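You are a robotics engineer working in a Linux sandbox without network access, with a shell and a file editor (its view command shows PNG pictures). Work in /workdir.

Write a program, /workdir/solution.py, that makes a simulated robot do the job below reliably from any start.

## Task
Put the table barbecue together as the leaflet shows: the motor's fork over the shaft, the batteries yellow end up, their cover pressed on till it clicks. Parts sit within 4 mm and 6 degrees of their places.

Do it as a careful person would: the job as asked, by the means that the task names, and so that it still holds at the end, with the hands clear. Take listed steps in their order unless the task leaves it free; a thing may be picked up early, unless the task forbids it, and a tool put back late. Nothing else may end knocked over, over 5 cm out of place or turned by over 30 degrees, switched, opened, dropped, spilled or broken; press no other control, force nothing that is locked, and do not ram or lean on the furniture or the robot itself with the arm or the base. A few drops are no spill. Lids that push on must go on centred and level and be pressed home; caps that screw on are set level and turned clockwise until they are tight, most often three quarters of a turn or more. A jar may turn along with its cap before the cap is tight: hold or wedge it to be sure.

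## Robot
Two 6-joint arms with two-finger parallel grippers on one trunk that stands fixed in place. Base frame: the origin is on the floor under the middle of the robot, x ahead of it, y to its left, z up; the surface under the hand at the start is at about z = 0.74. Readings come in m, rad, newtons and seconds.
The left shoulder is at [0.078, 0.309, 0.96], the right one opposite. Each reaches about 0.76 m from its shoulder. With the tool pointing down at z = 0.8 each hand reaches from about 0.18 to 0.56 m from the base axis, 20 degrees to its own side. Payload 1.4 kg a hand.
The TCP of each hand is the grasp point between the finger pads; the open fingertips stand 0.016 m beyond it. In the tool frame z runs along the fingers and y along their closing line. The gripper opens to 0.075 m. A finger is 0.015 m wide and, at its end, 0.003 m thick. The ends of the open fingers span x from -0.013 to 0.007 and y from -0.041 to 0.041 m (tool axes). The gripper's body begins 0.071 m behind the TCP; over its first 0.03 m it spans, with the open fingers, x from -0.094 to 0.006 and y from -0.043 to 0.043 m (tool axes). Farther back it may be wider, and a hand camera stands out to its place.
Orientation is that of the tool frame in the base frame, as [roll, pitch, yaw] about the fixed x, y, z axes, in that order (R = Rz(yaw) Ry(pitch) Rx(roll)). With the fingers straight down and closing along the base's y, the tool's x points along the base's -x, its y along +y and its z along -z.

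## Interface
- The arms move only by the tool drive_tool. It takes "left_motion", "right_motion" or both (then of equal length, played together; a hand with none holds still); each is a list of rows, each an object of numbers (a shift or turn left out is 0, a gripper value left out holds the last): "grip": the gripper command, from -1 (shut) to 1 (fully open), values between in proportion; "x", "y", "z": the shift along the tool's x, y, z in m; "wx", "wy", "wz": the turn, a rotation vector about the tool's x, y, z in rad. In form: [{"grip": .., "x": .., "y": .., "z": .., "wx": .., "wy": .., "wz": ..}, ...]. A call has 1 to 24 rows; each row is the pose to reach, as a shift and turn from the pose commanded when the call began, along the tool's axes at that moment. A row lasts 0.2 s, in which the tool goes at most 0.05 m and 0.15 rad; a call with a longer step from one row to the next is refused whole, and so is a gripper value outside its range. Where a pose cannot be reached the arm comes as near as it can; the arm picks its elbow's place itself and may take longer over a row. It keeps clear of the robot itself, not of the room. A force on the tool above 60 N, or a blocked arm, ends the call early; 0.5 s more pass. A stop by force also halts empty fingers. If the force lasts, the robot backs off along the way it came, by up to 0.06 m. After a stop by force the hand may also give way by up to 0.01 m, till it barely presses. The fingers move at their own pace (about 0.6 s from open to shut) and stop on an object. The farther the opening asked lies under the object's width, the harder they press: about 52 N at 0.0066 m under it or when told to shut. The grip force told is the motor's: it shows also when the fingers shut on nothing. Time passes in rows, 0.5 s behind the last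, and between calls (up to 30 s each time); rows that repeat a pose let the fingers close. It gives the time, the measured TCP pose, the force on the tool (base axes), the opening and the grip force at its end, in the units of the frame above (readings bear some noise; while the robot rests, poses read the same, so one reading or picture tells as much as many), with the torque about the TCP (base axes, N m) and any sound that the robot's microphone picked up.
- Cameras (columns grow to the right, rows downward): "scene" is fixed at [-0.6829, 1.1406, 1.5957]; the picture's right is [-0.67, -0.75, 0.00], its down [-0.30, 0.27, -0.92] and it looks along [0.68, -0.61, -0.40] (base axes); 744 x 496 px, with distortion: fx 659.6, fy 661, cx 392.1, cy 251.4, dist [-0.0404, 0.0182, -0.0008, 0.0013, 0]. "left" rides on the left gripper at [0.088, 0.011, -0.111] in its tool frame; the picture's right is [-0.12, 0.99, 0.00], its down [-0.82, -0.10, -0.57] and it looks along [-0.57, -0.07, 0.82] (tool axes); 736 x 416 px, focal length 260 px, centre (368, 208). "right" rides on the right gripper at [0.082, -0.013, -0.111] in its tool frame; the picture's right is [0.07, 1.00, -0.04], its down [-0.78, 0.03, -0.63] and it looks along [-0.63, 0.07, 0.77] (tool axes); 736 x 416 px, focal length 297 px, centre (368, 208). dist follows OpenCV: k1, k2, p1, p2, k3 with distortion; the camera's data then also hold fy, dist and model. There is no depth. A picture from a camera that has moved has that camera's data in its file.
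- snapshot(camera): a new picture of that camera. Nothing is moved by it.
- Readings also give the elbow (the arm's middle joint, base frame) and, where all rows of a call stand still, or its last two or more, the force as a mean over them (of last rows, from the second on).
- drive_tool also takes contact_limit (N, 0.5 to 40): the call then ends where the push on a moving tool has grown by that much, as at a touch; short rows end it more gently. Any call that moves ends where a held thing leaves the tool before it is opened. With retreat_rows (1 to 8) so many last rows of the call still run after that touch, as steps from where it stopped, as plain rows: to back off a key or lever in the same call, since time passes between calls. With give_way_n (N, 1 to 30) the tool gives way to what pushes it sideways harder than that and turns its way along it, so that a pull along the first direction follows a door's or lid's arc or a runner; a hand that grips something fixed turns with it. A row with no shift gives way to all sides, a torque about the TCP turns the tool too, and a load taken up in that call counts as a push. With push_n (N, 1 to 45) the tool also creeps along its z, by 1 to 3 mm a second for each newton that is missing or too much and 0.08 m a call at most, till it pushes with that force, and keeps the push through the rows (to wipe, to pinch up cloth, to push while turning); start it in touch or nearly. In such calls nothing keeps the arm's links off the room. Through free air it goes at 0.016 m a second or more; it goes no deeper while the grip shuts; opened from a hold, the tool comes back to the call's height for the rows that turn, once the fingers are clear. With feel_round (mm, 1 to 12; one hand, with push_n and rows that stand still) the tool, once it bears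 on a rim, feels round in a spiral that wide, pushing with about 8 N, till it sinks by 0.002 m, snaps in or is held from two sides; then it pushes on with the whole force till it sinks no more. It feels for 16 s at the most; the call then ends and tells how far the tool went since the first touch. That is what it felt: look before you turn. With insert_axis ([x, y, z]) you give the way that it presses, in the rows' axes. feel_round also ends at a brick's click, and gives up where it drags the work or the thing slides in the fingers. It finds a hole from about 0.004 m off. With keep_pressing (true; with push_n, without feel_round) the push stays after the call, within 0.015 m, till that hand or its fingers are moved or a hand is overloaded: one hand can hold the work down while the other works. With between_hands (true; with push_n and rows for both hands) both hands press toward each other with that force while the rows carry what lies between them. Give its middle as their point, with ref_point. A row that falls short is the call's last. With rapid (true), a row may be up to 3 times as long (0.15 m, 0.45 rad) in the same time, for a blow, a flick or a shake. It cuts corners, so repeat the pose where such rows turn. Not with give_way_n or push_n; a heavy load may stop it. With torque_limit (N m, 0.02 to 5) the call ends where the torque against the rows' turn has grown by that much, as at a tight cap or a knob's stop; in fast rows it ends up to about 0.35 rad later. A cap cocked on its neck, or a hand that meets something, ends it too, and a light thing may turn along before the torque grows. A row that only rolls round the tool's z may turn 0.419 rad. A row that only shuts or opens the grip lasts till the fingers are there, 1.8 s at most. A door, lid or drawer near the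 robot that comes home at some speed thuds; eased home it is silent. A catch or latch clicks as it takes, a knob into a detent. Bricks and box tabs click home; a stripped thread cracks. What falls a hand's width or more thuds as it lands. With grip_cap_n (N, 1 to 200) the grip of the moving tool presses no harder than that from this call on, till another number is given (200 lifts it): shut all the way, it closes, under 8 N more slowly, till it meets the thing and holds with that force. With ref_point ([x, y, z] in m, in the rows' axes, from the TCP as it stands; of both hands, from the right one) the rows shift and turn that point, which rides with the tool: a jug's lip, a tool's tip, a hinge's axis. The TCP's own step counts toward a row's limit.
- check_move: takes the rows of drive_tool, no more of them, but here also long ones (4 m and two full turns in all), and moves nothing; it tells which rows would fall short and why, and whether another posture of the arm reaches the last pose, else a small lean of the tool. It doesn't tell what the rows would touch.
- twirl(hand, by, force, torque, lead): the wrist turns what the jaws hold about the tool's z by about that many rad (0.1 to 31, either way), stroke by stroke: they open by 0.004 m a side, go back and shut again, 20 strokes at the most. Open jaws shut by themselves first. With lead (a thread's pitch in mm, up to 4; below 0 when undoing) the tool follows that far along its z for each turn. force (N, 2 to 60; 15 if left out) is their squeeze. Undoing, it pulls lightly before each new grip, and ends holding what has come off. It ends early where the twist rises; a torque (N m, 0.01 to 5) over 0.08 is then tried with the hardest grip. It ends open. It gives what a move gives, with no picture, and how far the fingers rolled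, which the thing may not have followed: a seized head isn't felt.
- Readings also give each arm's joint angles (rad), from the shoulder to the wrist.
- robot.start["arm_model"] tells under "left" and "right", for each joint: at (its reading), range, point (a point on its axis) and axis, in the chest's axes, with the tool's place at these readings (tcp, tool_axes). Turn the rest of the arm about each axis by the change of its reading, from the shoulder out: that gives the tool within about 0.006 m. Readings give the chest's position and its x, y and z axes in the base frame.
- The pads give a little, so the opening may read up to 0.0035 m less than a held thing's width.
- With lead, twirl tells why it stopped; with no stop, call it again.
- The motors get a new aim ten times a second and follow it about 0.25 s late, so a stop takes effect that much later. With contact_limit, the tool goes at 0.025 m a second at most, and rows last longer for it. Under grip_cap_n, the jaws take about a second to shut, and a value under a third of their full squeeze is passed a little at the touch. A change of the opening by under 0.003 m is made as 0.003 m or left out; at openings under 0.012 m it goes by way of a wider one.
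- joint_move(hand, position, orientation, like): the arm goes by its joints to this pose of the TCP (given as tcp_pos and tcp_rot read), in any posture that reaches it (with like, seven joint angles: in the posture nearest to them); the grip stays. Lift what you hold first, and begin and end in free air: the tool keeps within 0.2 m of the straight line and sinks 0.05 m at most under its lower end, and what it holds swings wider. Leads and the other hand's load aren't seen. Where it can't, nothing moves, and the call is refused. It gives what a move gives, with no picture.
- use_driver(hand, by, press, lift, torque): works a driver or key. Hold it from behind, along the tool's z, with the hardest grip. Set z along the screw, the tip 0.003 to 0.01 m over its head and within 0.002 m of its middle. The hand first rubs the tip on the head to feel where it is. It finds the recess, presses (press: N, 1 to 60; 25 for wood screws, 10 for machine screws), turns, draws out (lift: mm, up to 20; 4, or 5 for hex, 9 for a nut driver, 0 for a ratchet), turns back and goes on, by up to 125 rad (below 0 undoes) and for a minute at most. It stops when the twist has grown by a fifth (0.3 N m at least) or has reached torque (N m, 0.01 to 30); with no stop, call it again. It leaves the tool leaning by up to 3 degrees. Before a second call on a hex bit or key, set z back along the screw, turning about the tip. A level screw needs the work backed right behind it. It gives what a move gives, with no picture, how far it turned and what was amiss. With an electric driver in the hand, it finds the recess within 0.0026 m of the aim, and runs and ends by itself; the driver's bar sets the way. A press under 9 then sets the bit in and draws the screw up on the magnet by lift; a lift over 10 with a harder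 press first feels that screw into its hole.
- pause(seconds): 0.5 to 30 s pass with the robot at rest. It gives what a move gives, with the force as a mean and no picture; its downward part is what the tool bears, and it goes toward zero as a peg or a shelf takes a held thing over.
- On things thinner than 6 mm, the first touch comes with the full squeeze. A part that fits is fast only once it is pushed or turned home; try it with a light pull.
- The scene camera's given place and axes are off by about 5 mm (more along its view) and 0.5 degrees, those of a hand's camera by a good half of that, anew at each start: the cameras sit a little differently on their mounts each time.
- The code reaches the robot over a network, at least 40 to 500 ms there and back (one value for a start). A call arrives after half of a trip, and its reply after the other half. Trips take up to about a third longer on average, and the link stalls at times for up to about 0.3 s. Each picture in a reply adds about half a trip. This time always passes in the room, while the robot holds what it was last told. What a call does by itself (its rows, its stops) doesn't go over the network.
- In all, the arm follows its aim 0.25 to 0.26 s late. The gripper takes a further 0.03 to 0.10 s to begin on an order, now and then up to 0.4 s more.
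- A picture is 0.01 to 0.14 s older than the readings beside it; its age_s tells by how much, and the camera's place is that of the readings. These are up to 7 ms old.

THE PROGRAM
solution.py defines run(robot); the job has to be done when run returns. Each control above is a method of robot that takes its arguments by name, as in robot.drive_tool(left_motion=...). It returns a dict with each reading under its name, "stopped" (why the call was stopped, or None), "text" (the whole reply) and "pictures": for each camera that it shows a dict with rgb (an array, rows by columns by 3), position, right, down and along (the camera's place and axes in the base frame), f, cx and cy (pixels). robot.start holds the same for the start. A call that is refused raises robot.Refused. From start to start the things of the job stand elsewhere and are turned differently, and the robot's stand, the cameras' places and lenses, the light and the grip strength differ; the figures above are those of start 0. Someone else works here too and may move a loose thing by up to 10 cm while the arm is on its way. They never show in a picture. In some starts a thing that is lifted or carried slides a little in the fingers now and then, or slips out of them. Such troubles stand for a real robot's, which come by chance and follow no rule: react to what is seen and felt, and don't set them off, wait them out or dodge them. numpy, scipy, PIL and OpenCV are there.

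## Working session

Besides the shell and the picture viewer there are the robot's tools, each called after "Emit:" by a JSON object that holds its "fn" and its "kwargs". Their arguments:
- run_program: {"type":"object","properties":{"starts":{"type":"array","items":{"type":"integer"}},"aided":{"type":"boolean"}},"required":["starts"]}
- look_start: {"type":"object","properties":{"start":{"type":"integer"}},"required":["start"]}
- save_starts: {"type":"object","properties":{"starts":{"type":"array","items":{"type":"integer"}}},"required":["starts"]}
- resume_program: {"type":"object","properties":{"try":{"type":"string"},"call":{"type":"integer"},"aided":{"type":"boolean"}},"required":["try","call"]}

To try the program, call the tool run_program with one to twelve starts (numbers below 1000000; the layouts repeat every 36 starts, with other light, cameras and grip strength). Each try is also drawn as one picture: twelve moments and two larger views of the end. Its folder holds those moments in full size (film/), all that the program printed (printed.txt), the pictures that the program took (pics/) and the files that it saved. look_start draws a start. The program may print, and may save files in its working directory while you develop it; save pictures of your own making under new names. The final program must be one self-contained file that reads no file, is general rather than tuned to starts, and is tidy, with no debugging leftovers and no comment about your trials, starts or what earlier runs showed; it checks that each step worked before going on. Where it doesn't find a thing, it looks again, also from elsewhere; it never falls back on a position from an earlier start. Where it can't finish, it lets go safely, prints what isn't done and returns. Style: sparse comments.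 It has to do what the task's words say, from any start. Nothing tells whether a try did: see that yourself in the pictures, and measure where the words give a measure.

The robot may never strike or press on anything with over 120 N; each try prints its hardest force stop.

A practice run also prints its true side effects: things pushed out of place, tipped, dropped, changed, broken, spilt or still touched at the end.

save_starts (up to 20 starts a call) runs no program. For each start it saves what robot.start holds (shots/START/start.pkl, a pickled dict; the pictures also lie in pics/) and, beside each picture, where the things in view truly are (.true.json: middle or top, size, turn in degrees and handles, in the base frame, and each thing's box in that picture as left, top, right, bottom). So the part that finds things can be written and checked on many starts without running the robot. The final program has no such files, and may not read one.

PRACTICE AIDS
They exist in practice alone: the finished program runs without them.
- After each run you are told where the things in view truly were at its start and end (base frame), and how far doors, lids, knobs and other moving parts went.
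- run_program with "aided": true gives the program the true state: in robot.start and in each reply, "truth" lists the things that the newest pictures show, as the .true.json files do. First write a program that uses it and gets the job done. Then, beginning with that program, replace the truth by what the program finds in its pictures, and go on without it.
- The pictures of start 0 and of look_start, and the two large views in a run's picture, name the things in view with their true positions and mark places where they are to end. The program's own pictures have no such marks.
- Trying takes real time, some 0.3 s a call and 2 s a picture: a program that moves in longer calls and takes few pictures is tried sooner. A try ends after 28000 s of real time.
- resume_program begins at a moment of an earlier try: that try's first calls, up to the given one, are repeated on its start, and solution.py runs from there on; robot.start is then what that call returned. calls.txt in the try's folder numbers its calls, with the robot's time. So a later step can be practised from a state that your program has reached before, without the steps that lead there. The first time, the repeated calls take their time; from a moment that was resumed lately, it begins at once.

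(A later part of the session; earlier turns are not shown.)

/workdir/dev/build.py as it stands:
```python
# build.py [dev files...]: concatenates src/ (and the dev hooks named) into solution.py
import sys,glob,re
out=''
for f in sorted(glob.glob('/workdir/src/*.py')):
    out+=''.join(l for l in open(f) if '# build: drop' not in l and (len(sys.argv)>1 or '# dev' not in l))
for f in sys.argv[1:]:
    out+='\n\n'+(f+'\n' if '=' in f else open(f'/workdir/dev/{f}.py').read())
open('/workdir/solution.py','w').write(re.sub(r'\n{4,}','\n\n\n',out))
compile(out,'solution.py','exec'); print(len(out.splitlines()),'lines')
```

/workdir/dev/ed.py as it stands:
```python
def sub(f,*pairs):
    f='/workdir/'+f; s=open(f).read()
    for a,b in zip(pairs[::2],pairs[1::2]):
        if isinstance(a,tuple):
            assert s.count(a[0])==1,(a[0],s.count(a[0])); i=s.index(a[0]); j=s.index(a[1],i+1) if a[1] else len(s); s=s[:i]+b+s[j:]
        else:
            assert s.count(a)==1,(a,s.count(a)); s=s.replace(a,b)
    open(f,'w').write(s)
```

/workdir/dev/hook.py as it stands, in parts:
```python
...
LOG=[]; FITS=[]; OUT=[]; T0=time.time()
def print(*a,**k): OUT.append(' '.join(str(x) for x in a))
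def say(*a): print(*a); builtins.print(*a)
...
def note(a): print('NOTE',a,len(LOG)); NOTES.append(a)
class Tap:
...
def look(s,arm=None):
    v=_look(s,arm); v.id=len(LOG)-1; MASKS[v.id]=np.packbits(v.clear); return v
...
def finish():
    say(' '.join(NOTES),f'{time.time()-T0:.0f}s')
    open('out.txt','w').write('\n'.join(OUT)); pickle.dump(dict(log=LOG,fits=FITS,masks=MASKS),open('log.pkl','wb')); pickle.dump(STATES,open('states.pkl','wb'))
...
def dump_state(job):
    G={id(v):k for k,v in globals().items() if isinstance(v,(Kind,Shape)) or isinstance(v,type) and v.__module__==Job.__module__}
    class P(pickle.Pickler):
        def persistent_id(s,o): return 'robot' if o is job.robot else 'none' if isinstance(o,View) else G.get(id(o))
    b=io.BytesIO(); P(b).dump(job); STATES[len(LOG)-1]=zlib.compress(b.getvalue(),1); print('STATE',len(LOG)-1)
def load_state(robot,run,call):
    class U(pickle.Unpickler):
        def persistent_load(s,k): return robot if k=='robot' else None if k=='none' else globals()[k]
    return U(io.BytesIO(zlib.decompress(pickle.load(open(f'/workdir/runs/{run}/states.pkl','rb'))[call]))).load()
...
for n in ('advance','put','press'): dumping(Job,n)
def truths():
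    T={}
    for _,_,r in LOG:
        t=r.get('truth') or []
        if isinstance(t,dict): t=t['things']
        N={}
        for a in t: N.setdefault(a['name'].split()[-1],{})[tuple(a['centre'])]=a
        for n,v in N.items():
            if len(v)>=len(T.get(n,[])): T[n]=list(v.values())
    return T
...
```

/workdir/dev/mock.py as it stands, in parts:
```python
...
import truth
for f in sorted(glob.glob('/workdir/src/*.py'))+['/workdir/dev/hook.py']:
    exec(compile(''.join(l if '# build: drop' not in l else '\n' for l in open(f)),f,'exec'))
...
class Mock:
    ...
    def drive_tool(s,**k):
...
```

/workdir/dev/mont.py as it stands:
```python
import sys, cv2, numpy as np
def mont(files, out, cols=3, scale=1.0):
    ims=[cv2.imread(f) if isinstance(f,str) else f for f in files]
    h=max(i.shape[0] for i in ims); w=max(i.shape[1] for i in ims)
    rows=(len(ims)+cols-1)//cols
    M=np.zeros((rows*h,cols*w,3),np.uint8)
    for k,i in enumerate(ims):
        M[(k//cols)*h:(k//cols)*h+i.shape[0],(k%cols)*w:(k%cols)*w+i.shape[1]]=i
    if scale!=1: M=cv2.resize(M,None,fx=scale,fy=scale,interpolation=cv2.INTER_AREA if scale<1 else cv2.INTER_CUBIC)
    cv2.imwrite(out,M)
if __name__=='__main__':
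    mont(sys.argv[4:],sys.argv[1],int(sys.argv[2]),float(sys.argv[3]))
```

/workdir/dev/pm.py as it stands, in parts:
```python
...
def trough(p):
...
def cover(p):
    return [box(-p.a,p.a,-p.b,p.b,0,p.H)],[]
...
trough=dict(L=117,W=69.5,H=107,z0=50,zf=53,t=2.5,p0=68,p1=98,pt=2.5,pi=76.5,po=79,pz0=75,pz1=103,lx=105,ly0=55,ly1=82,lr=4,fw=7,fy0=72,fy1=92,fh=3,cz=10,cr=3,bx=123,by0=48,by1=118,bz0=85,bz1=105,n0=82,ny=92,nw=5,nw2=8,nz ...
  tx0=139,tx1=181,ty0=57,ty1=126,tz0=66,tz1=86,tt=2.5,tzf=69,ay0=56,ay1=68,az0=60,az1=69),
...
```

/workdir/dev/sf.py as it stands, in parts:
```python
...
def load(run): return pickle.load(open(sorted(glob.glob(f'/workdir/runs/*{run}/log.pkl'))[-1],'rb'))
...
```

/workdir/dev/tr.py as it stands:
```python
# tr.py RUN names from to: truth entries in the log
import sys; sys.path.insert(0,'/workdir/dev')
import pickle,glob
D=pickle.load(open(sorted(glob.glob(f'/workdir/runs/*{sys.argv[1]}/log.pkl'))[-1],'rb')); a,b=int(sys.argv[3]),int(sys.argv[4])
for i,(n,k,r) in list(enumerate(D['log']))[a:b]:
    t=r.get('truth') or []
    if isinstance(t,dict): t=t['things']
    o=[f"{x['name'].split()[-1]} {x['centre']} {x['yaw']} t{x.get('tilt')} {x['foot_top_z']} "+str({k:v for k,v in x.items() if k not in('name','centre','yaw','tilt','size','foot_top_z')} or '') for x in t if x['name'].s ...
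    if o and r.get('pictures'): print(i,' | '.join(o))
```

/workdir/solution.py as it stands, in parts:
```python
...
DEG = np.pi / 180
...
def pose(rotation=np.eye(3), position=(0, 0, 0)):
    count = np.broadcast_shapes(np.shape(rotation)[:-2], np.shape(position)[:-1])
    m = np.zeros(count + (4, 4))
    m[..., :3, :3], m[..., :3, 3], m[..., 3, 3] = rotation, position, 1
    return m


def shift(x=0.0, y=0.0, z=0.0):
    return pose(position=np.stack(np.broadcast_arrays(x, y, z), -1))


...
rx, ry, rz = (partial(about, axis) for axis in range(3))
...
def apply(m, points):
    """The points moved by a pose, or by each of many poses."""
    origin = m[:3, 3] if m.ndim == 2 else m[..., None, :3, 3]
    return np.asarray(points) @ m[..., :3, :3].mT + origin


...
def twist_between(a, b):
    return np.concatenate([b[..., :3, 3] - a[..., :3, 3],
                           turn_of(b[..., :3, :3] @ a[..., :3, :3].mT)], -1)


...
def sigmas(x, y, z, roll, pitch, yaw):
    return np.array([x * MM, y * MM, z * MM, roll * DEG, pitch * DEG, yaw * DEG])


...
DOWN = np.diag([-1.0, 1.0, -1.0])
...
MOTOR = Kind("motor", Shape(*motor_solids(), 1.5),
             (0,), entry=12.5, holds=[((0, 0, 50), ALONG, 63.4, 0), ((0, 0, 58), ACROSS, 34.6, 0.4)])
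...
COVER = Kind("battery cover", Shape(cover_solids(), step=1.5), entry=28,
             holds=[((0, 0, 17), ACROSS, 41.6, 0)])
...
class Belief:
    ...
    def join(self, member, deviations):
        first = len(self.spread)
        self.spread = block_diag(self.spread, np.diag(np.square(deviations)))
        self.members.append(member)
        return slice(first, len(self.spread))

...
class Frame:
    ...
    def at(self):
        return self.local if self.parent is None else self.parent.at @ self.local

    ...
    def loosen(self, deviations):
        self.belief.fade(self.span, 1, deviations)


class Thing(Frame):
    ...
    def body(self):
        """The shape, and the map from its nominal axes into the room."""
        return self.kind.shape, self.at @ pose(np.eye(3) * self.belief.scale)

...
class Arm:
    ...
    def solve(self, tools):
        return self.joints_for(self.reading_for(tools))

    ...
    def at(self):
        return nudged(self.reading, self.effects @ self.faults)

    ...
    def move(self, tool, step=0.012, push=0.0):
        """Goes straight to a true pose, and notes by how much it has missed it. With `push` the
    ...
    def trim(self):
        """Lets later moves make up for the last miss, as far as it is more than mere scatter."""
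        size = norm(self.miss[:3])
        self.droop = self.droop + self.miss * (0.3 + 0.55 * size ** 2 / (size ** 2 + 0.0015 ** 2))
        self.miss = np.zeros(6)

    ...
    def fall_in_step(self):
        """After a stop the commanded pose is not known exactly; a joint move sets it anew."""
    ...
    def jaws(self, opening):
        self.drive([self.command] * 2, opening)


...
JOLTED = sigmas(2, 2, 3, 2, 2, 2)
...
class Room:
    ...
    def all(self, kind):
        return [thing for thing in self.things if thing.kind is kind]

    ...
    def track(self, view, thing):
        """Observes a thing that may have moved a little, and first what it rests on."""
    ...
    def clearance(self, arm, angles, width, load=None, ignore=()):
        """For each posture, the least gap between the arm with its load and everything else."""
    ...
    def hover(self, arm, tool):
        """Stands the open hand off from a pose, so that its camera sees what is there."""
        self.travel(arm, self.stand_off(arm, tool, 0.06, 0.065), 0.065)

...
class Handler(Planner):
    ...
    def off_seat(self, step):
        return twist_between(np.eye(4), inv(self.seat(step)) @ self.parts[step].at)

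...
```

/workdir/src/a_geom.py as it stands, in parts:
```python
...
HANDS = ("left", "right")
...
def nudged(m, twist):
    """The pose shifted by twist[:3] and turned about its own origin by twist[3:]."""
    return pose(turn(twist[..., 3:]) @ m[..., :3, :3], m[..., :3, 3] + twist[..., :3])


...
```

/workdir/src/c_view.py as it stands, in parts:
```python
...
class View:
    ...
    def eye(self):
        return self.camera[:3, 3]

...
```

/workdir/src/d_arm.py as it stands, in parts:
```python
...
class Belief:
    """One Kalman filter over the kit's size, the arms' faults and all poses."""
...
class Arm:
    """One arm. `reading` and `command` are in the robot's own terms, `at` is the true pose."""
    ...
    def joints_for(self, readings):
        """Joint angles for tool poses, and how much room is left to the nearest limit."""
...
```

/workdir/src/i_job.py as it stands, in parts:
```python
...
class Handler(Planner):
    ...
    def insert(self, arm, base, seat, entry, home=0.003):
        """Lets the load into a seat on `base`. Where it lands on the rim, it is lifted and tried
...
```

```bash
cd /workdir && sed -i "s/if o and r.get('pictures'): print(i,' | '.join(o))/if o and o!=globals().get('last'): print(i,' | '.join(x for x in o if x not in globals().get('last',[]))); last=o/" dev/tr.py && python dev/tr.py 016_start2 cover,motor,trough,battery 0 40; python dev/tr.py 015_start2 cover,motor,trough,battery 318 333;  python - <<'E'
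import sys; sys.path.insert(0,'/workdir/dev')
from sf import *
D=load('015_start2'); print([k for k in D['log'][329][2]]); print(D['log'][329][2]['truth'] if isinstance(D['log'][329][2]['truth'],dict) and 0 else '')
E
python dev/sf.py 015_start2 1 2.2 p8:0:0:736:300
```

```text
0 trough [0.335, 0.05, 0.818] -173.0 t0 [0.733, 0.902]  | motor [0.214, -0.039, 0.841] -173.0 t0 [0.808, 0.874]  | battery [0.21, -0.055, 0.867] 18.0 t0 [0.843, 0.891]  | battery [0.207, -0.023, 0.867] -94.0 t0 [0.843, 0.891]  | cover [0.209, -0.036, 0.885] -173.0 t6 [0.866, 0.903] 
8 cover [0.209, -0.036, 0.885] -173.0 t7 [0.866, 0.903] 
9 cover [0.209, -0.036, 0.884] -173.0 t7 [0.866, 0.903] 
10 trough [0.335, 0.05, 0.818] -174.0 t0 [0.733, 0.902]  | motor [0.214, -0.037, 0.841] -174.0 t0 [0.808, 0.874]  | battery [0.211, -0.054, 0.867] 18.0 t0 [0.843, 0.891]  | battery [0.208, -0.023, 0.867] -94.0 t0 [0.843, 0.891]  | cover [0.209, -0.038, 0.883] -173.0 t0 [0.868, 0.898] 
13 cover [0.209, -0.038, 0.882] -173.0 t2 [0.867, 0.898] 
15 motor [0.215, -0.037, 0.841] -174.0 t0 [0.808, 0.874]  | cover [0.209, -0.039, 0.882] -173.0 t3 [0.866, 0.899] 
16 battery [0.208, -0.022, 0.867] -94.0 t0 [0.843, 0.891]  | cover [0.209, -0.037, 0.883] -175.0 t0 [0.868, 0.898] 
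318 trough [0.335, 0.05, 0.818] -173.0 t0 [0.733, 0.902]  | motor [0.214, -0.039, 0.841] -174.0 t0 [0.808, 0.874]  | battery [0.211, -0.055, 0.867] 20.0 t0 [0.843, 0.891]  | battery [0.207, -0.024, 0.867] -100.0 t0 [0.843, 0.891]  | cover [0.209, -0.041, 0.93] -174.0 t1 [0.915, 0.946] 
319 cover [0.208, -0.04, 0.924] -174.0 t1 [0.909, 0.939] 
321 cover [0.207, -0.04, 0.916] -174.0 t1 [0.901, 0.932] 
322 cover [0.208, -0.04, 0.914] -174.0 t1 [0.899, 0.929] 
323 cover [0.208, -0.04, 0.907] -174.0 t1 [0.892, 0.923] 
324 cover [0.208, -0.04, 0.903] -174.0 t1 [0.887, 0.918] 
325 cover [0.208, -0.04, 0.898] -174.0 t1 [0.883, 0.913] 
326 cover [0.208, -0.04, 0.892] -174.0 t1 [0.877, 0.908] 
327 cover [0.208, -0.039, 0.889] -174.0 t1 [0.874, 0.904] 
328 motor [0.215, -0.038, 0.841] -174.0 t0 [0.808, 0.874]  | battery [0.212, -0.054, 0.867] 19.0 t0 [0.843, 0.891]  | battery [0.208, -0.023, 0.867] -100.0 t0 [0.843, 0.891]  | cover [0.209, -0.037, 0.889] -174.0 t2 [0.874, 0.905] 
330 battery [0.212, -0.054, 0.867] 20.0 t0 [0.843, 0.891]  | battery [0.208, -0.023, 0.867] -99.0 t0 [0.843, 0.891]  | cover [0.209, -0.036, 0.889] -174.0 t1 [0.874, 0.904] 
331 cover [0.209, -0.035, 0.885] -174.0 t5 [0.868, 0.903] 
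['stopped', 'text', 'taken', 'truth', 'pictures']
```

View /workdir/view/a.png

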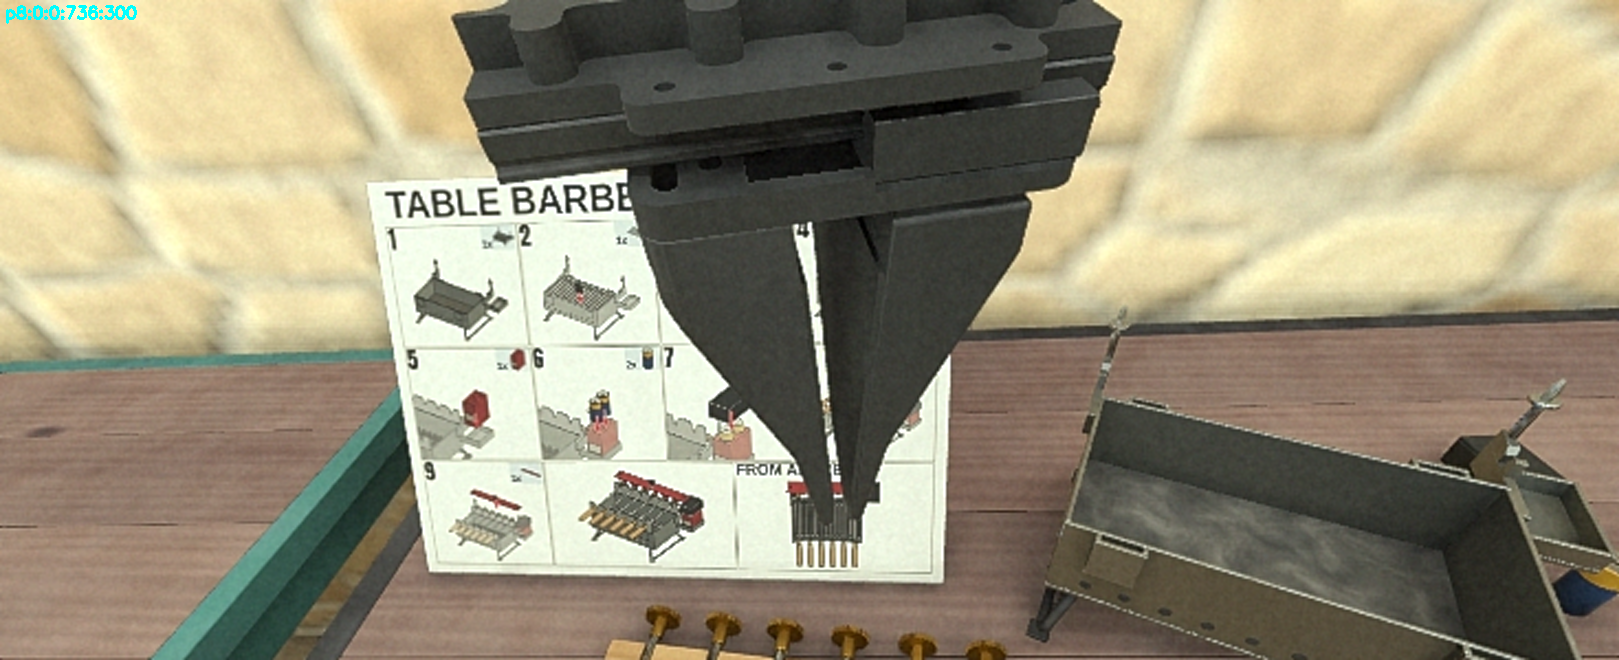

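```bash
cd /workdir && python - <<'E'
import sys; sys.path.insert(0,'/workdir/dev')
from sf import *
import collections
for run in ('015_start2','016_start2','015_start14'):
    D=load(run); C=collections.Counter()
    for i,(n,k,r) in enumerate(D['log']):
        for l in r.get('text','').splitlines():
            C[l.split(':')[0][:50]]+=1
            if 'click' in l or 'heard' in l: print(run,i,l)
    print(run,[k for k in C if not k.startswith(('left','chest'))])
D=load('016_start2'); print(D['log'][10][2]['text'][:300]); t=D['log'][10][2]['truth']; print(type(t), [x for x in t if 'cover' in x['name']] if isinstance(t,list) else t.keys())
E
python - <<'E'
import cv2
im=cv2.imread('/workdir/runs/016_start2/film.png'); print(im.shape); cv2.imwrite('/workdir/view/a.png',im[600:])
E
```

```text
015_start2 ['clock', 'right_tcp_pos', 'right_tcp_rot', 'right_contact_force', 'right_moment', 'right_gripper_width', 'right_grip_force', 'right_joint angles', 'right_elbow', 'right_mean force', 'taken', "right joints allow a turn about the tool's z of"]
016_start2 ['taken', 'clock', 'right_tcp_pos', 'right_tcp_rot', 'right_contact_force', 'right_moment', 'right_gripper_width', 'right_grip_force', 'right_joint angles', 'right_elbow', "right joints allow a turn about the tool's z of", 'right_mean force']
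015_start14 ['clock', 'right_tcp_pos', 'right_tcp_rot', 'right_contact_force', 'right_moment', 'right_gripper_width', 'right_grip_force', 'right_joint angles', 'right_elbow', 'right_mean force', 'taken', "right joints allow a turn about the tool's z of"]
clock: 472.1
left_tcp_pos: [0.284, 0.4916, 1.0386]
left_tcp_rot: [3.107, 0.211, -2.473]
left_contact_force: [-1.4, -0.1, -1.7]
left_mean force: [-0.75, -0.95, -1.16]
left_moment: [0.03, 0.0, 0.01]
left_gripper_width: 0.0652
left_grip_force: 0.0
left_joint angles: [-0.688, 0.084, 0.0, 1.491, 1.356, 1
<class 'list'> [{'name': 'battery cover', 'centre': [0.209, -0.038, 0.883], 'size': [0.042, 0.071, 0.029], 'yaw': -173.0, 'tilt': 0, 'foot_top_z': [0.868, 0.898]}]
(1000, 1280, 3)
```

```bash
cd /workdir && python - <<'E'
import sys; sys.path.insert(0,'dev')
from ed import sub
sub('dev/hook.py',"def truths():",'''def tru(*names):
    r=[r for _,_,r in LOG if r.get('truth')]
    return ' | '.join(f"{x['name'].split()[-1]} {x['centre']} {x['yaw']:.0f} t{x.get('tilt')}" for x in (r[-1]['truth'] if r else []) if x['name'].split()[-1] in names)
def truths():''')
E
cat > dev/r2.py <<'E'
def run(robot):
    tap=Tap(robot)
    try:
        job=load_state(tap,'015_start2',338); arm=job.arms[1]; cover=job.all(COVER)[0]
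        M=sigmas(1,1,1,1,1,1)
        def tool(): return pose(job.trough.at[:3,:3]@rz(180*DEG)@ry(0*DEG)@DOWN,apply(cover.body[1],[0,0,.0287]))@shift(z=-.015)
        say(arm.solve(tool())[1],job.clearance(arm,arm.solve(tool())[0],.04,ignore=[cover]))
        if job.clearance(arm,arm.solve(tool())[0],.04,ignore=[cover])<0 or arm.solve(tool())[1]<0: return
        cover.loosen(3*JOLTED); job.all(MOTOR)[0].loosen(JOLTED)
        job.hover(arm,tool()); job.track(job.look(arm),cover); say(job.off_seat(7)/M,job.off_seat(4)/M)
        arm.jaws(.04); arm.trim(); arm.move(shift(z=.015)@tool()); job.track(job.look(arm),cover); say(job.off_seat(7)/M,job.off_seat(4)/M)
        arm.trim(); arm.move(shift(z=.004)@tool(),.004); T=tool()
        for f in (6,12,18,24,28,32,36,40,44):
            r=tap.drive_tool(right_motion=[{}]*8,push_n=f); arm.note(r)
            say(f,(twist_between(T,arm.at)/M).round(1),arm.force,r.get('heard'),tru('cover','trough'))
            if arm.clicked or twist_between(T,arm.at)[2]<-.014: break
        job.look(arm)
        arm.command=arm.reading; arm.move(shift(z=.03)@T,.003); arm.fall_in_step(); job.hover(arm,T); cover.loosen(JOLTED); job.track(job.look(arm),cover); say(job.off_seat(7)/M,job.off_seat(4)/M,tru('cover'))
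        dump_state(job)
    except Exception: say(traceback.format_exc()[-700:])
    finish()
E
python dev/build.py hook r2; cat > /tmp/t.py <<'E'
import sys; sys.path.insert(0,'/workdir')
from solution import *
import solution
job=solution.load_state(None,'015_start2',338); cover=job.all(COVER)[0]
for arm in job.arms:
  for h in (0,45,90,135,180,225,270,315):
    T=pose(job.trough.at[:3,:3]@rz(h*DEG)@ry(0*DEG)@DOWN,apply(cover.body[1],[0,0,.0287]))@shift(z=-.015)
    print(arm.side,h,arm.solve(T)[1].round(2),job.clearance(arm,arm.solve(T)[0],.04,ignore=[cover]).round(3))
E
python /tmp/t.py
```

```text
1865 lines
```

```bash
cd /workdir && python /tmp/t.py; echo rc $?; cat /tmp/t.py | head -3; cat dev/r2.py | tail -5
```

```text
rc 0
import sys; sys.path.insert(0,'/workdir')
from solution import *
import solution
        job.look(arm)
        arm.command=arm.reading; arm.move(shift(z=.03)@T,.003); arm.fall_in_step(); job.hover(arm,T); cover.loosen(JOLTED); job.track(job.look(arm),cover); say(job.off_seat(7)/M,job.off_seat(4)/M,tru('cover'))
        dump_state(job)
    except Exception: say(traceback.format_exc()[-700:])
    finish()
```

```bash
cd /workdir && sed -i 's/    print(/    say(/' /tmp/t.py && python /tmp/t.py
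```

```text
left 0 0.28 0.006
left 45 0.39 0.005
left 90 0.34 0.008
left 135 0.34 0.005
left 180 0.39 0.006
left 225 0.15 0.005
left 270 -0.7 0.008
left 315 -0.57 0.006
right 0 0.02 0.006
right 45 -0.87 0.005
right 90 -0.39 0.008
right 135 0.44 0.005
right 180 0.41 0.006
right 225 0.39 0.005
right 270 0.41 0.008
right 315 0.44 0.006
```

Emit:
{"fn": "resume_program", "kwargs": {"try": "015_start2", "call": 338, "aided": true}}

```text
start 2: the program ran to its end; ended at 491 s after 21 calls; force stops 0; side effects: none; picture: runs/017_start2/film.png
truly, at the start (base frame, m): barbecue trough middle [0.538, 0.03, 0.818], turned -117.0 degrees; charcoal grate middle [0.268, 0.082, 0.764], turned -95.0 degrees; notched spit rest middle [0.348, -0.247, 0.772], turned 2.0 degrees; notched spit rest middle [0.347, -0.204, 0.772], turned 2.0 degrees; brass worm shaft middle [0.342, -0.324, 0.757], turned 170.0 degrees; red spit motor middle [0.262, -0.102, 0.768], turned -81.0 degrees; blue battery middle [0.527, -0.181, 0.76], turned 171.0 degrees; blue battery middle [0.358, -0.095, 0.76], turned 161.0 degrees; cogged spit middle [0.378, 0.496, 0.759], turned -98.0 degrees; cogged spit middle [0.371, 0.45, 0.759], turned -98.0 degrees; cogged spit middle [0.365, 0.404, 0.759], turned -98.0 degrees; cogged spit middle [0.359, 0.358, 0.759], turned -98.0 degrees; cogged spit middle [0.352, 0.312, 0.759], turned -98.0 degrees; cogged spit middle [0.346, 0.266, 0.759], turned -98.0 degrees; red cog guard middle [0.375, -0.461, 0.748], turned -158.0 degrees; battery cover middle [0.645, -0.223, 0.75], turned 90.0 degrees
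truly, at the end (base frame, m): barbecue trough middle [0.335, 0.05, 0.818], turned -173.0 degrees; charcoal grate middle [0.361, 0.073, 0.812], turned -173.0 degrees; notched spit rest middle [0.35, 0.151, 0.852], turned 7.0 degrees; notched spit rest middle [0.365, 0.0, 0.852], turned 7.0 degrees; brass worm shaft middle [0.369, -0.02, 0.847], turned -174.0 degrees; red spit motor middle [0.214, -0.038, 0.841], turned -174.0 degrees; cogged spit middle [0.378, 0.496, 0.759], turned -98.0 degrees; cogged spit middle [0.371, 0.45, 0.759], turned -98.0 degrees; cogged spit middle [0.365, 0.404, 0.759], turned -98.0 degrees; cogged spit middle [0.359, 0.358, 0.759], turned -98.0 degrees; cogged spit middle [0.352, 0.312, 0.759], turned -98.0 degrees; cogged spit middle [0.346, 0.266, 0.759], turned -98.0 degrees; red cog guard middle [0.375, -0.461, 0.748], turned -158.0 degrees; battery cover middle [0.209, -0.038, 0.882], turned -173.0 degrees; slotted block middle [0.347, -0.224, 0.747], turned -88.0 degrees; spit rack middle [0.399, 0.376, 0.749], turned -98.0 degrees
0.4111713590101572 0.0056201178696685455
[-2.58 -5.05  1.22  7.43  0.26  1.4 ] [ 0.83  0.39  0.22 -2.31  0.95 -0.32]
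[-2.7  -4.94  1.07  7.43 -0.11  1.26] [ 0.89  0.33  0.15 -2.31  0.91 -0.25]
6 [-0.2 -0.   3.   0.2  0.1  0. ] [-0.2 -0.7  6.9] None trough [0.335, 0.05, 0.818] -173 t0 | cover [0.209, -0.036, 0.885] -173 t6
12 [-1.4 -0.   2.5  0.3  0.2  0.1] [ 1.2  1.  13.7] None trough [0.335, 0.05, 0.818] -173 t0 | cover [0.209, -0.036, 0.885] -173 t6
18 [-1.9 -0.2  2.1  0.3  0.2  0.1] [ 2.9  2.  18.9] None trough [0.335, 0.05, 0.818] -173 t0 | cover [0.208, -0.036, 0.885] -173 t6
24 [-3.1 -1.8  0.3  0.2  0.5  0.1] [ 2.8  0.8 24.5] None trough [0.335, 0.05, 0.818] -173 t0 | cover [0.208, -0.036, 0.884] -173 t6
28 [-3.6 -2.3 -1.   0.2  0.5  0.1] [ 3.9  2.4 28.3] None trough [0.335, 0.05, 0.818] -173 t0 | cover [0.208, -0.036, 0.884] -173 t6
32 [-4.6 -3.6 -8.   0.1  0.9  0. ] [ 4.7  1.9 31.6] snap trough [0.335, 0.05, 0.818] -173 t0 | cover [0.208, -0.039, 0.882] -173 t1
36 [-4.8 -3.7 -8.4  0.1  1.   0. ] [ 5.2  2.1 36.6] None trough [0.335, 0.05, 0.818] -173 t0 | cover [0.208, -0.039, 0.882] -173 t1
40 [-5.1 -4.  -9.1  0.2  1.   0. ] [ 5.5  3.  41. ] None trough [0.335, 0.05, 0.818] -173 t0 | cover [0.208, -0.039, 0.882] -173 t1
44 [-5.7 -4.  -9.5  0.2  1.   0. ] [ 6.8  2.2 47.4] None trough [0.335, 0.05, 0.818] -173 t0 | cover [0.208, -0.039, 0.881] -173 t1
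[-0.24 -5.85 -2.38  5.83  0.54  0.56] [-0.87  0.69  0.64 -4.82  0.4  -0.5 ] cover [0.209, -0.038, 0.882] -173 t0
 61s
```

```bash
cd /workdir && awk '/NOTE pull/,/NOTE moved/' runs/015_start14/out.txt | cut -c1-170 | head -12; python dev/tr.py 015_start14 cover 236 266; python dev/sf.py 015_start14 2 0.9 p239 p242 2>&1 | tail -1; awk '/NOTE grate/,/^step 1/' runs/015_start2/out.txt | grep -v "fit.*trough" | cut -c1-150 | head -64
```

```text
NOTE pull:100@42 237
     fit 278 pic 238 battery cover 0.71/586 d [ 0.9  0.3 -1.  -0.3 -0.5  0.4] scale 1.0241
     fit 279 pic 238 battery cover 0.72/586 d [ 1.1  0.3 -1.1 -0.3 -0.5  0.6] scale 1.0241
     fit 280 pic 241 battery cover 0.71/650 d [ 0.1 -0.8  0.2 -0.3 -0.5  0.2] scale 1.0241
     fit 281 pic 241 battery cover 0.71/649 d [ 0.3 -0.9  0.1 -0.3 -0.5  0.4] scale 1.0241
  pull [ 7.11 -1.48 -4.33 -0.82 -1.8   0.28] [-2.5  1.  13.1]
  pull [-11.97   4.69 -29.1    1.19   3.18   0.35] [ 2.9 -2.   2.6]
     fit 282 pic 248 battery cover 0.16/446 d [ 1.  -0.9  0.3 -0.1 -0.1  3. ] scale 1.0240
     fit 283 pic 248 battery cover 0.15/523 d [ 3.3  0.1  0.1 -0.   0.   0.8] scale 1.0240
NOTE [the battery cover is not where it should be #249] 249
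NOTE moved[101. -75.   1.] 254
NOTE pull:100@46 254
236 cover [0.623, -0.542, 0.755] 142.0 t0 [0.74, 0.77] 
243 cover [0.634, -0.546, 0.755] 142.0 t0 [0.74, 0.77] 
244 cover [0.636, -0.548, 0.755] 144.0 t0 [0.74, 0.77] 
262 cover [0.637, -0.548, 0.755] 144.0 t0 [0.74, 0.77] 
IndexError: list index out of range
NOTE grate:r16@40 23
     fit 90 pic 26 grate 0.65/6859 d [ 0.9  6.6  4.2  0.8 -0.1  0.2] scale 1.0080
     fit 91 pic 26 grate 0.63/6486 d [ -0.6 -10.7   4.    0.8  -0.2   0.2] scale 1.0080
     fit 92 pic 29 grate 0.61/7437 d [-0.6  0.4  0.1 -0.   0.   0. ] scale 1.0075
     fit 93 pic 29 grate 0.62/7405 d [-0.6  0.5  0.1 -0.   0.   0. ] scale 1.0075
  width 0.0113 miss [-0.18 -0.42  0.55  0.06  0.32  0.18]
  offset [0.47 0.18 0.51 0.29 0.37 0.1 ]
     fit 94 pic 32 grate 0.60/8311 d [ 0.  -0.1 -0.  -0.1 -0.2 -0.3] scale 1.0075
     fit 95 pic 32 grate 0.60/8312 d [ 0.  -0.1 -0.  -0.1 -0.2 -0.3] scale 1.0075
     fit 98 pic 35 grate 0.47/8322 d [-0.1 -0.1 -0.1 -0.1  0.  -0.1] scale 1.0072
     fit 99 pic 35 grate 0.47/8297 d [-0.1 -0.  -0.1 -0.1  0.   0. ] scale 1.0072
  over [-0. -0.] [ 0.97 -0.82 71.27 -0.19 -0.68 -0.04] miss [-0.78 -0.03 -3.08 -0.53  0.48 -0.03] [-8.  -4.8 -5.5]
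     fit 102 pic 37 grate 0.47/8305 d [ 0.   0.  -0.1 -0.  -0.  -0. ] scale 1.0070
     fit 103 pic 37 grate 0.47/8306 d [ 0.   0.  -0.1 -0.  -0.  -0. ] scale 1.0070
  over [-0. -0.] [ 2.38 -0.51 66.67 -0.21 -0.63 -0.12] miss [-1.14 -1.48 -2.74 -0.48  0.48 -0.11] [ 4.   2.4 -3.3]
  over [-0. -0.] [ 0.37  0.17 65.5   0.01  0.25  0.13] miss [-0.11 -0.61 -0.04  0.23 -0.12  0.12] [-2.2 -2.2 -4.3]
  down 59 [ 1.32  0.64  3.15  0.47 -0.47  0.03] [ 1.8 -0.3 -1.6]
NOTE x 41
  over [-0.8 -0. ] [-1.32  0.2  71.18  0.11  0.37  0.11] miss [ 0.21  0.12  1.37  0.29 -0.26  0.11] [ 1.   0.4 -1.5]
  over [-0.8 -0. ] [-1.24  0.93 65.72  0.01  0.26  0.13] miss [ 0.93 -0.22 -0.05  0.23 -0.12  0.12] [ 1.6  1.6 -2.9]
  down 60 [ 2.27  2.33  2.42  0.92 -0.74  0.15] [ 2.3  3.  -2. ]
  down 55 [ 2.3   3.79  5.7   1.16 -0.78  0.22] [ 0.8  0.1 -1.3]
NOTE x 46
  over [-0.4 -0.8] [-1.12 -1.99 68.15 -0.32  0.02  0.04] miss [-0.5   1.04 -1.55  0.16  0.28  0.03] [ 4.   2.8 -3.1]
  over [-0.4 -0.8] [-1.2  -1.44 66.77 -0.23  0.12 -0.03] miss [-0.07  0.8   1.04  0.21  0.15 -0.04] [ 2.9  1.6 -2.5]
  down 60 [ 1.26  1.65  3.51  0.48 -0.27  0.12] [ 2.8  1.4 -2.7]
NOTE x 50
     fit 106 pic 51 grate 0.48/8277 d [ 0.1  0.2 -0.   0.2 -0.1  0. ] scale 1.0070
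     fit 107 pic 51 grate 0.48/8276 d [ 0.1  0.2 -0.   0.2 -0.1  0. ] scale 1.0070
  over [-0.4 -0.4] [-0.48 -1.01 70.63 -0.25  0.22  0.12] miss [-0.39  0.07  0.29  0.31  0.13  0.12] [-4.  -1.5 -4.9]
  over [-0.4 -0.4] [-0.56 -1.01 67.5  -0.04  0.08  0.05] miss [-0.46  0.33  1.17  0.09  0.01  0.05] [ 0.7  0.9 -3.5]
  down 60 [ 2.28  1.87  2.74  0.58 -0.5   0.13] [ 3.8  1.7 -1.3]
  down 55 [ 3.52  4.22  5.31  1.37 -0.94  0.17] [ 2.9  2.1 -0.6]
NOTE x 56
  over [ 0.8 -0.8] [ 0.06 -1.8  69.95 -0.27 -0.01 -0.06] miss [-0.35  1.02 -0.34  0.11  0.24 -0.06] [ 4.   2.3 -2.6]
  over [ 0.8 -0.8] [ 0.94 -1.   66.65 -0.27 -0.01 -0.06] miss [-0.02 -0.12  0.35  0.11  0.25 -0.06] [-4.  -1.6 -4.9]
  down 60 [-0.28  0.12  0.71  0.2   0.2  -0.06] [ 2.7  1.7 -3. ]
  down 55 [ 0.05 -0.53  0.38  0.15  0.13 -0.14] [ 3.2  1.9 -1.4]
  down 50 [-0.61 -0.68  1.45  0.04  0.19 -0.14] [ 2.5  1.5 -4.2]
  down 45 [-0.28 -0.53  2.72  0.21  0.04 -0.06] [ 2.2  1.4 -2.6]
  down 40 [-0.25 -0.78  2.79  0.21  0.04 -0.06] [-0.1  0.6 -1.5]
  down 35 [ 0.08 -0.83  1.96  0.2   0.05 -0.06] [ 1.4  1.3 -1.6]
  down 30 [-0.98 -0.57  1.63  0.1   0.12 -0.06] [ 1.6  1.1 -2.5]
  down 25 [-0.85  0.08  2.6   0.19  0.06 -0.  ] [ 1.4  0.7 -2.5]
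  down 20 [-0.12 -0.07  3.67  0.24  0.03 -0.  ] [-0.1  0.4 -2.4]
NOTE x 68
  over [-0.   1.2] [ 0.12  1.44 73.9  -0.    0.31 -0.13] miss [ 0.06 -0.48  3.5   0.28 -0.14 -0.14] [-0.6 -0.3 -1.8]
  over [-0.   1.2] [ 0.86  1.12 65.61  0.06  0.01  0.08] miss [-0.51 -0.72 -0.73 -0.01 -0.05  0.08] [ 2.7  1.1 -3.3]
  down 60 [-0.27 -0.37 -0.26 -0.02 -0.15  0.12] [ 5.6  3.7 -1.8]
  down 55 [-0.64  0.08 -1.19  0.03 -0.07  0.19] [ 1.2  0.2 -2.4]
  down 50 [-0.91 -0.27 -1.32 -0.03 -0.03  0.19] [-1.6 -1.2 -3.6]
  down 45 [-1.38 -0.71 -1.55 -0.03 -0.03  0.19] [ 1.6  1.1 -2.5]
  down 40 [-0.55 -0.36 -1.09  0.01 -0.05  0.19] [-7.2 -4.8 -3.7]
  down 35 [-1.22 -0.21 -2.32 -0.09  0.01  0.19] [-6.2 -3.  -4.6]
  down 30 [-0.69  0.14  1.15  0.05 -0.18  0.06] [ 1.1 -0.2 -3.6]
  down 25 [-1.26  0.5   0.42  0.05 -0.17  0.23] [ 0.4  0.1 -2.4]
  down 20 [-0.83  0.35  0.68 -0.05 -0.11  0.23] [ 2.7  1.6 -2.7]
  down 15 [ 0.1   0.5   1.65  0.04 -0.16  0.23] [-1.4 -0.2 -2.7]
  down 10 [-0.47  0.36 -0.08 -0.06 -0.1   0.23] [ 0.5 -0.1 -2.3]
  down 5 [-0.24  1.21 -0.32  0.04 -0.15  0.23] [-6.  -4.8 -2.2]
  down 0 [-0.41  1.66  0.85 -0.06 -0.09  0.23] [-0.3 -0.7 -2.5]
  down -1 [-0.3   1.25  1.45  0.03 -0.15  0.23] [-0.2 -0.8 -0.8]
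     fit 110 pic 85 grate 0.52/7057 d [ 0.   0.1 -0.1  0.   0.1 -0.1] scale 1.0070
     fit 111 pic 85 grate 0.52/7050 d [ 0.1  0.1 -0.1  0.   0.1 -0.1] scale 1.0070
```

```bash
cd /workdir && python dev/tr.py 015_start2 grate,trough 30 91 | cut -c1-100 | awk '{printf "%s; ", $0}' | sed 's/grate //g; s/\[0\.[0-9]*, 0\.[0-9]*\] //g'; echo; grep "fit \(9[67]\|10[01]\) " runs/015_start2/out.txt;  python dev/sf.py 015_start2 2 0 f100 f102 @015_start14 f280 p248
```

```text
30 trough [0.538, 0.03, 0.818] -117.0 t0  | [0.268, 0.082, 0.764] -95.0 t0 [0.7; 31 [0.269, 0.082, 0.764] -95.0 t0 ; 33 [0.265, 0.075, 0.773] -95.0 t2 ; 34 [0.523, 0.058, 0.886] -117.0 t2 ; 36 [0.53, 0.064, 0.882] -117.0 t1 ; 38 [0.529, 0.064, 0.877] -117.0 t1 ; 39 [0.53, 0.066, 0.876] -117.0 t0 ; 40 [0.532, 0.067, 0.874] -117.0 t0 ; 41 [0.532, 0.067, 0.888] -117.0 t0 ; 42 [0.532, 0.067, 0.882] -117.0 t0 ; 43 [0.532, 0.067, 0.877] -117.0 t0 ; 44 [0.534, 0.069, 0.873] -117.0 t1 ; 45 [0.534, 0.071, 0.872] -117.0 t1 ; 46 [0.532, 0.068, 0.887] -117.0 t1 ; 47 [0.53, 0.067, 0.878] -117.0 t1 ; 48 [0.53, 0.067, 0.877] -117.0 t0 ; 49 [0.532, 0.068, 0.874] -117.0 t0 ; 50 [0.531, 0.068, 0.888] -117.0 t0 ; 52 [0.529, 0.067, 0.881] -117.0 t0 ; 53 [0.53, 0.066, 0.878] -117.0 t0 ; 54 [0.533, 0.069, 0.874] -117.0 t0 ; 55 [0.534, 0.071, 0.872] -117.0 t1 ; 56 [0.532, 0.068, 0.888] -117.0 t0 ; 57 [0.529, 0.066, 0.88] -117.0 t1 ; 58 [0.529, 0.066, 0.877] -117.0 t1 ; 59 [0.529, 0.066, 0.871] -117.0 t1 ; 60 [0.529, 0.065, 0.866] -117.0 t0 ; 61 [0.528, 0.065, 0.862] -117.0 t1 ; 62 [0.529, 0.065, 0.859] -117.0 t0 ; 63 [0.529, 0.065, 0.854] -117.0 t0 ; 64 [0.529, 0.065, 0.848] -117.0 t0 ; 65 [0.528, 0.065, 0.843] -117.0 t0 ; 66 [0.528, 0.065, 0.839] -117.0 t0 ; 67 [0.529, 0.066, 0.835] -117.0 t0 ; 68 [0.53, 0.066, 0.887] -117.0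 t0 ; 69 [0.531, 0.066, 0.885] -117.0 t0 ; 70 [0.53, 0.065, 0.876] -117.0 t0 ; 71 [0.531, 0.065, 0.87] -117.0 t0 ; 72 [0.531, 0.065, 0.865] -117.0 t0 ; 73 [0.53, 0.065, 0.86] -117.0 t0 ; 74 [0.53, 0.065, 0.855] -117.0 t0 ; 75 [0.531, 0.065, 0.85] -117.0 t0 ; 76 [0.53, 0.065, 0.844] -117.0 t0 ; 77 [0.531, 0.065, 0.843] -117.0 t0 ; 78 [0.531, 0.065, 0.837] -117.0 t0 ; 79 [0.531, 0.065, 0.832] -117.0 t0 ; 80 [0.531, 0.066, 0.828] -117.0 t0 ; 81 [0.531, 0.066, 0.821] -117.0 t0 ; 82 [0.531, 0.066, 0.817] -117.0 t0 ; 83 [0.531, 0.066, 0.813] -117.0 t0 ; 84 [0.532, 0.066, 0.812] -117.0 t0 ; 86 [0.532, 0.066, 0.812] -117.0 t0 ; 
     fit 96 pic 35 trough 0.47/438 d [ 0.4  1.5  2.4  0.4 -0.3 -0.5] scale 1.0075
     fit 97 pic 35 trough 0.57/487 d [ 3.4  2.2  1.9  0.1 -0.2 -0.1] scale 1.0075
     fit 100 pic 37 trough 0.54/503 d [ 0.4  1.   1.1  0.1 -0.1  0.1] scale 1.0072
     fit 101 pic 37 trough 0.51/513 d [ 1.9  3.1  0.7  0.  -0.1 -0.1] scale 1.0072
```

View /workdir/view/a.png

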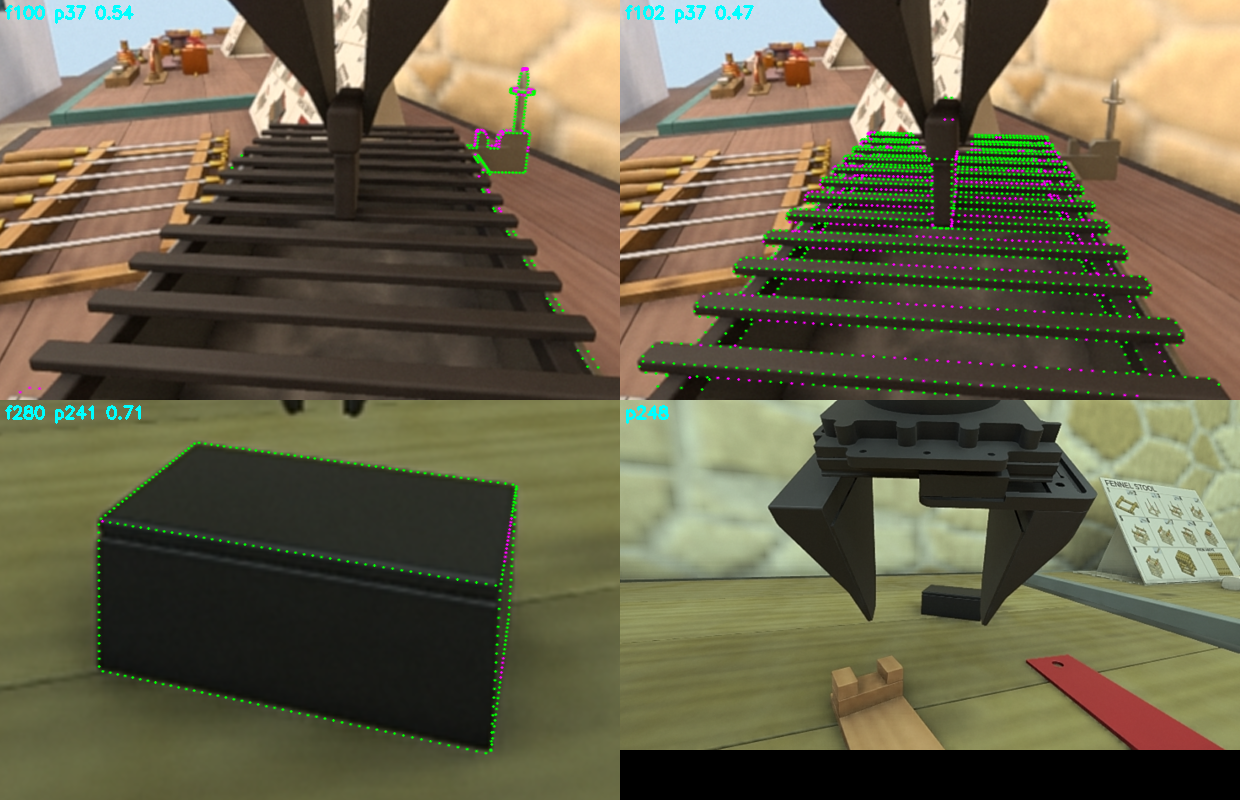

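```bash
cd /workdir && cat dev/stiff.py; cat > /tmp/t.py <<'E'
import sys; sys.path.insert(0,'/workdir/dev')
from sf import *
np.set_printoptions(precision=2,suppress=True,linewidth=200)
class R: pass
for run,rng in (('015_start14',range(242,246)),('015_start2',list(range(33,37))+list(range(326,334))+[358,359])):
    D=load(run); r=R(); r.start=D['log'][0][2]; b=Belief(); A={s:Arm(r,b,s) for s in HANDS}
    for i,(n,k,rep) in enumerate(D['log']):
        if n=='joint_move': A[k['hand']].command=pose(Rotation.from_euler('xyz',k['orientation']).as_matrix(),k['position'])
        if n!='drive_tool': continue
        s='left' if 'left_motion' in k else 'right'; a=A[s]; row=k[s+'_motion'][-1]
        a.command=a.command@nudged(np.eye(4),np.array([row.get(c,0) for c in('x','y','z','wx','wy','wz')])); a.note(rep)
        if rep['stopped']: a.command=a.reading
        if i in rng:
            dq=a.angles-a.joints_for(a.command)[0]; tq=np.r_[a.force,rep[s+'_moment']]@a.effects[:,:6]
            print(i,'d',twist_between(a.command,a.reading)[:3]*1000,'F',a.force,'dq',dq*1000,'tq',tq,'K',(tq/dq).round())
E
python /tmp/t.py
```

```text
import sys,re; sys.path.insert(0,'/workdir/dev')
from mock import *
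print=builtins.print
job=setup(10)
def jac(arm,a):
    places,axes,tool=arm.links(a); piv=np.r_[[arm.foot],places,places[3:]]
    return np.c_[np.cross(axes,tool[:3,3]-piv),axes].T
for run in sys.argv[1:]:
    D=pickle.load(open(glob.glob(f'/workdir/runs/*{run}/log.pkl')[-1],'rb'))
    for arm in job.arms:
        s=arm.side; P=lambda r:pose(Rotation.from_euler('xyz',r[s+'_tcp_rot']).as_matrix(),r[s+'_tcp_pos']); C=None; X=[];Y=[];Q=[];F=[]
        for i,(n,k,r) in enumerate(D['log']):
            if n=='joint_move' and k['hand']==s and 'refused' not in r: C=pose(Rotation.from_euler('xyz',k['orientation']).as_matrix(),k['position'])
            if n=='drive_tool' and s+'_motion' in k and C is not None:
                if r['stopped'] or 'out of reach' in r['text']: C=None; continue
                C=C@nudged(np.eye(4),np.array([k[s+'_motion'][-1][c] for c in('x','y','z','wx','wy','wz')]))
                q=arm.joints_for(P(r))[0]; Q.append(q); F.append(r[s+'_contact_force']); X.append(q-arm.joints_for(C)[0]); Y.append(jac(arm,q).T@np.r_[r[s+'_contact_force'],r[s+'_moment']])
                if len(X)>1 and (norm(X[-1]-X[-2])>.022 and norm(Q[-1]-Q[-2])<.15): print(i,s[0],'q',q,'dq',((X[-1]-X[-2])*1000).round(),'tau/N',jac(arm,q)[2],'f',F[-1],'clear %.0f'%(job.clearance(arm,q,.02,ignore=job.things)*1000))
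242 d [-0.01  0.5   0.65] F [-2.  -0.2  0.9] dq [ 2.02  0.47 -5.57  8.59 -5.28 -2.26] tq [-0.61 -0.21  0.23  0.28 -0.2   0.05] K [-303. -439.  -41.   32.   37.  -20.]
243 d [ 26.5  -10.33  26.83] F [-2.5  1.  13.1] dq [  2.65 -19.08 -11.76 -98.33  -3.96  -2.1 ] tq [-0.02 -7.39 -4.   -1.21  0.01  0.02] K [ -8. 387. 340.  12.  -3. -10.]
244 d [ 8.09 -4.43  3.41] F [ 2.9 -2.   2.6] dq [ -0.89   3.73  -3.56 -38.74  -4.95   4.6 ] tq [-0.43 -1.92 -2.06 -1.   -0.14  0.05] K [ 479. -516.  580.   26.   28.   11.]
245 d [ 0.81  0.58 -1.88] F [-0.1 -0.6  0.2] dq [ 2.79  8.35 -9.46  6.89 -4.44 -3.54] tq [-0.29 -0.13 -0.11 -0.06 -0.1   0.04] K [-104.  -15.   12.   -8.   22.  -11.]
33 d [-2.98 -5.69 -6.29] F [ 0.1 -0.7 -5.1] dq [-0.84 10.66 -2.53 26.63 -1.91  1.73] tq [-0.13  2.1   1.6   0.57 -0.18  0.06] K [ 154.  197. -631.   21.   95.   32.]
34 d [-4.44 -5.02 -4.77] F [-6.6 -4.  -4.7] dq [ -0.07  -3.56  12.95  19.73 -10.37  -0.13] tq [ 0.5   2.97  3.13  2.11  0.03 -0.11] K [-6790.  -835.   242.   107.    -3.   886.]
36 d [-4.47 -4.21 -7.05] F [-8.  -4.8 -5.5] dq [  1.69  10.36  -7.92  33.91 -12.46   0.13] tq [ 0.63  3.61  3.76  2.57  0.09 -0.19] K [  372.   348.  -474.    76.    -7. -1508.]
326 d [-0.26 -0.82 -0.22] F [-0.2  0.4  1.6] dq [ 1.28  0.09 -1.77  5.68 -5.71 -5.79] tq [ 0.09 -0.42 -0.54 -0.15  0.15 -0.04] K [   70. -4702.   304.   -27.   -26.     7.]
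327 d [ 0.15 -0.02  1.31] F [-1.1 -1.1  3.3] dq [-0.04 -2.32 -3.94  5.7  -1.59 -4.39] tq [ 0.12 -0.61 -0.35  0.25  0.12 -0.08] K [-3474.   261.    89.    43.   -74.    19.]
328 d [0.35 2.06 2.45] F [-2.1 -1.7  5.5] dq [-0.9   1.7  -8.68  2.45  7.28 -8.16] tq [ 0.26 -1.08 -0.62  0.36  0.36 -0.21] K [-289. -636.   71.  147.   50.   26.]
330 d [ 7.37 15.57 13.4 ] F [-1.  -5.2 21.9] dq [  0.22 -15.36 -13.33 -53.49  30.29  -9.59] tq [-0.46 -5.09 -4.79 -0.31  0.39 -0.06] K [-2078.   331.   359.     6.    13.     6.]
331 d [11.19 26.08 17.83] F [-0.3 -2.2 23.3] dq [   2.91  -20.74  -11.48 -101.41   51.88  -13.16] tq [-0.19 -5.64 -6.01 -1.03  0.62 -0.01] K [-64. 272. 524.  10.  12.   1.]
333 d [1.68 4.64 6.75] F [ 0.3 -4.2 15.8] dq [ -0.48 -12.49  -6.35  -9.52  12.01  -6.17] tq [-0.71 -3.7  -3.57 -0.33  0.03 -0.02] K [1478.  296.  561.   35.    3.    3.]
358 d [-0.88  0.52  1.18] F [ 0.5 -1.2  4.4] dq [-3.17 -2.6  -1.05  6.81  2.83 -1.92] tq [-0.11 -1.14 -1.2  -0.05  0.09 -0.01] K [  36.  438. 1140.   -7.   33.    3.]
359 d [-0.53  2.23  5.35] F [ 0.1 -1.2 13.6] dq [ -2.59  -8.   -10.73  26.87   9.89  -1.67] tq [-0.19 -3.71 -3.15  0.12  0.2   0.01] K [ 72. 464. 294.   5.  20.  -8.]
```

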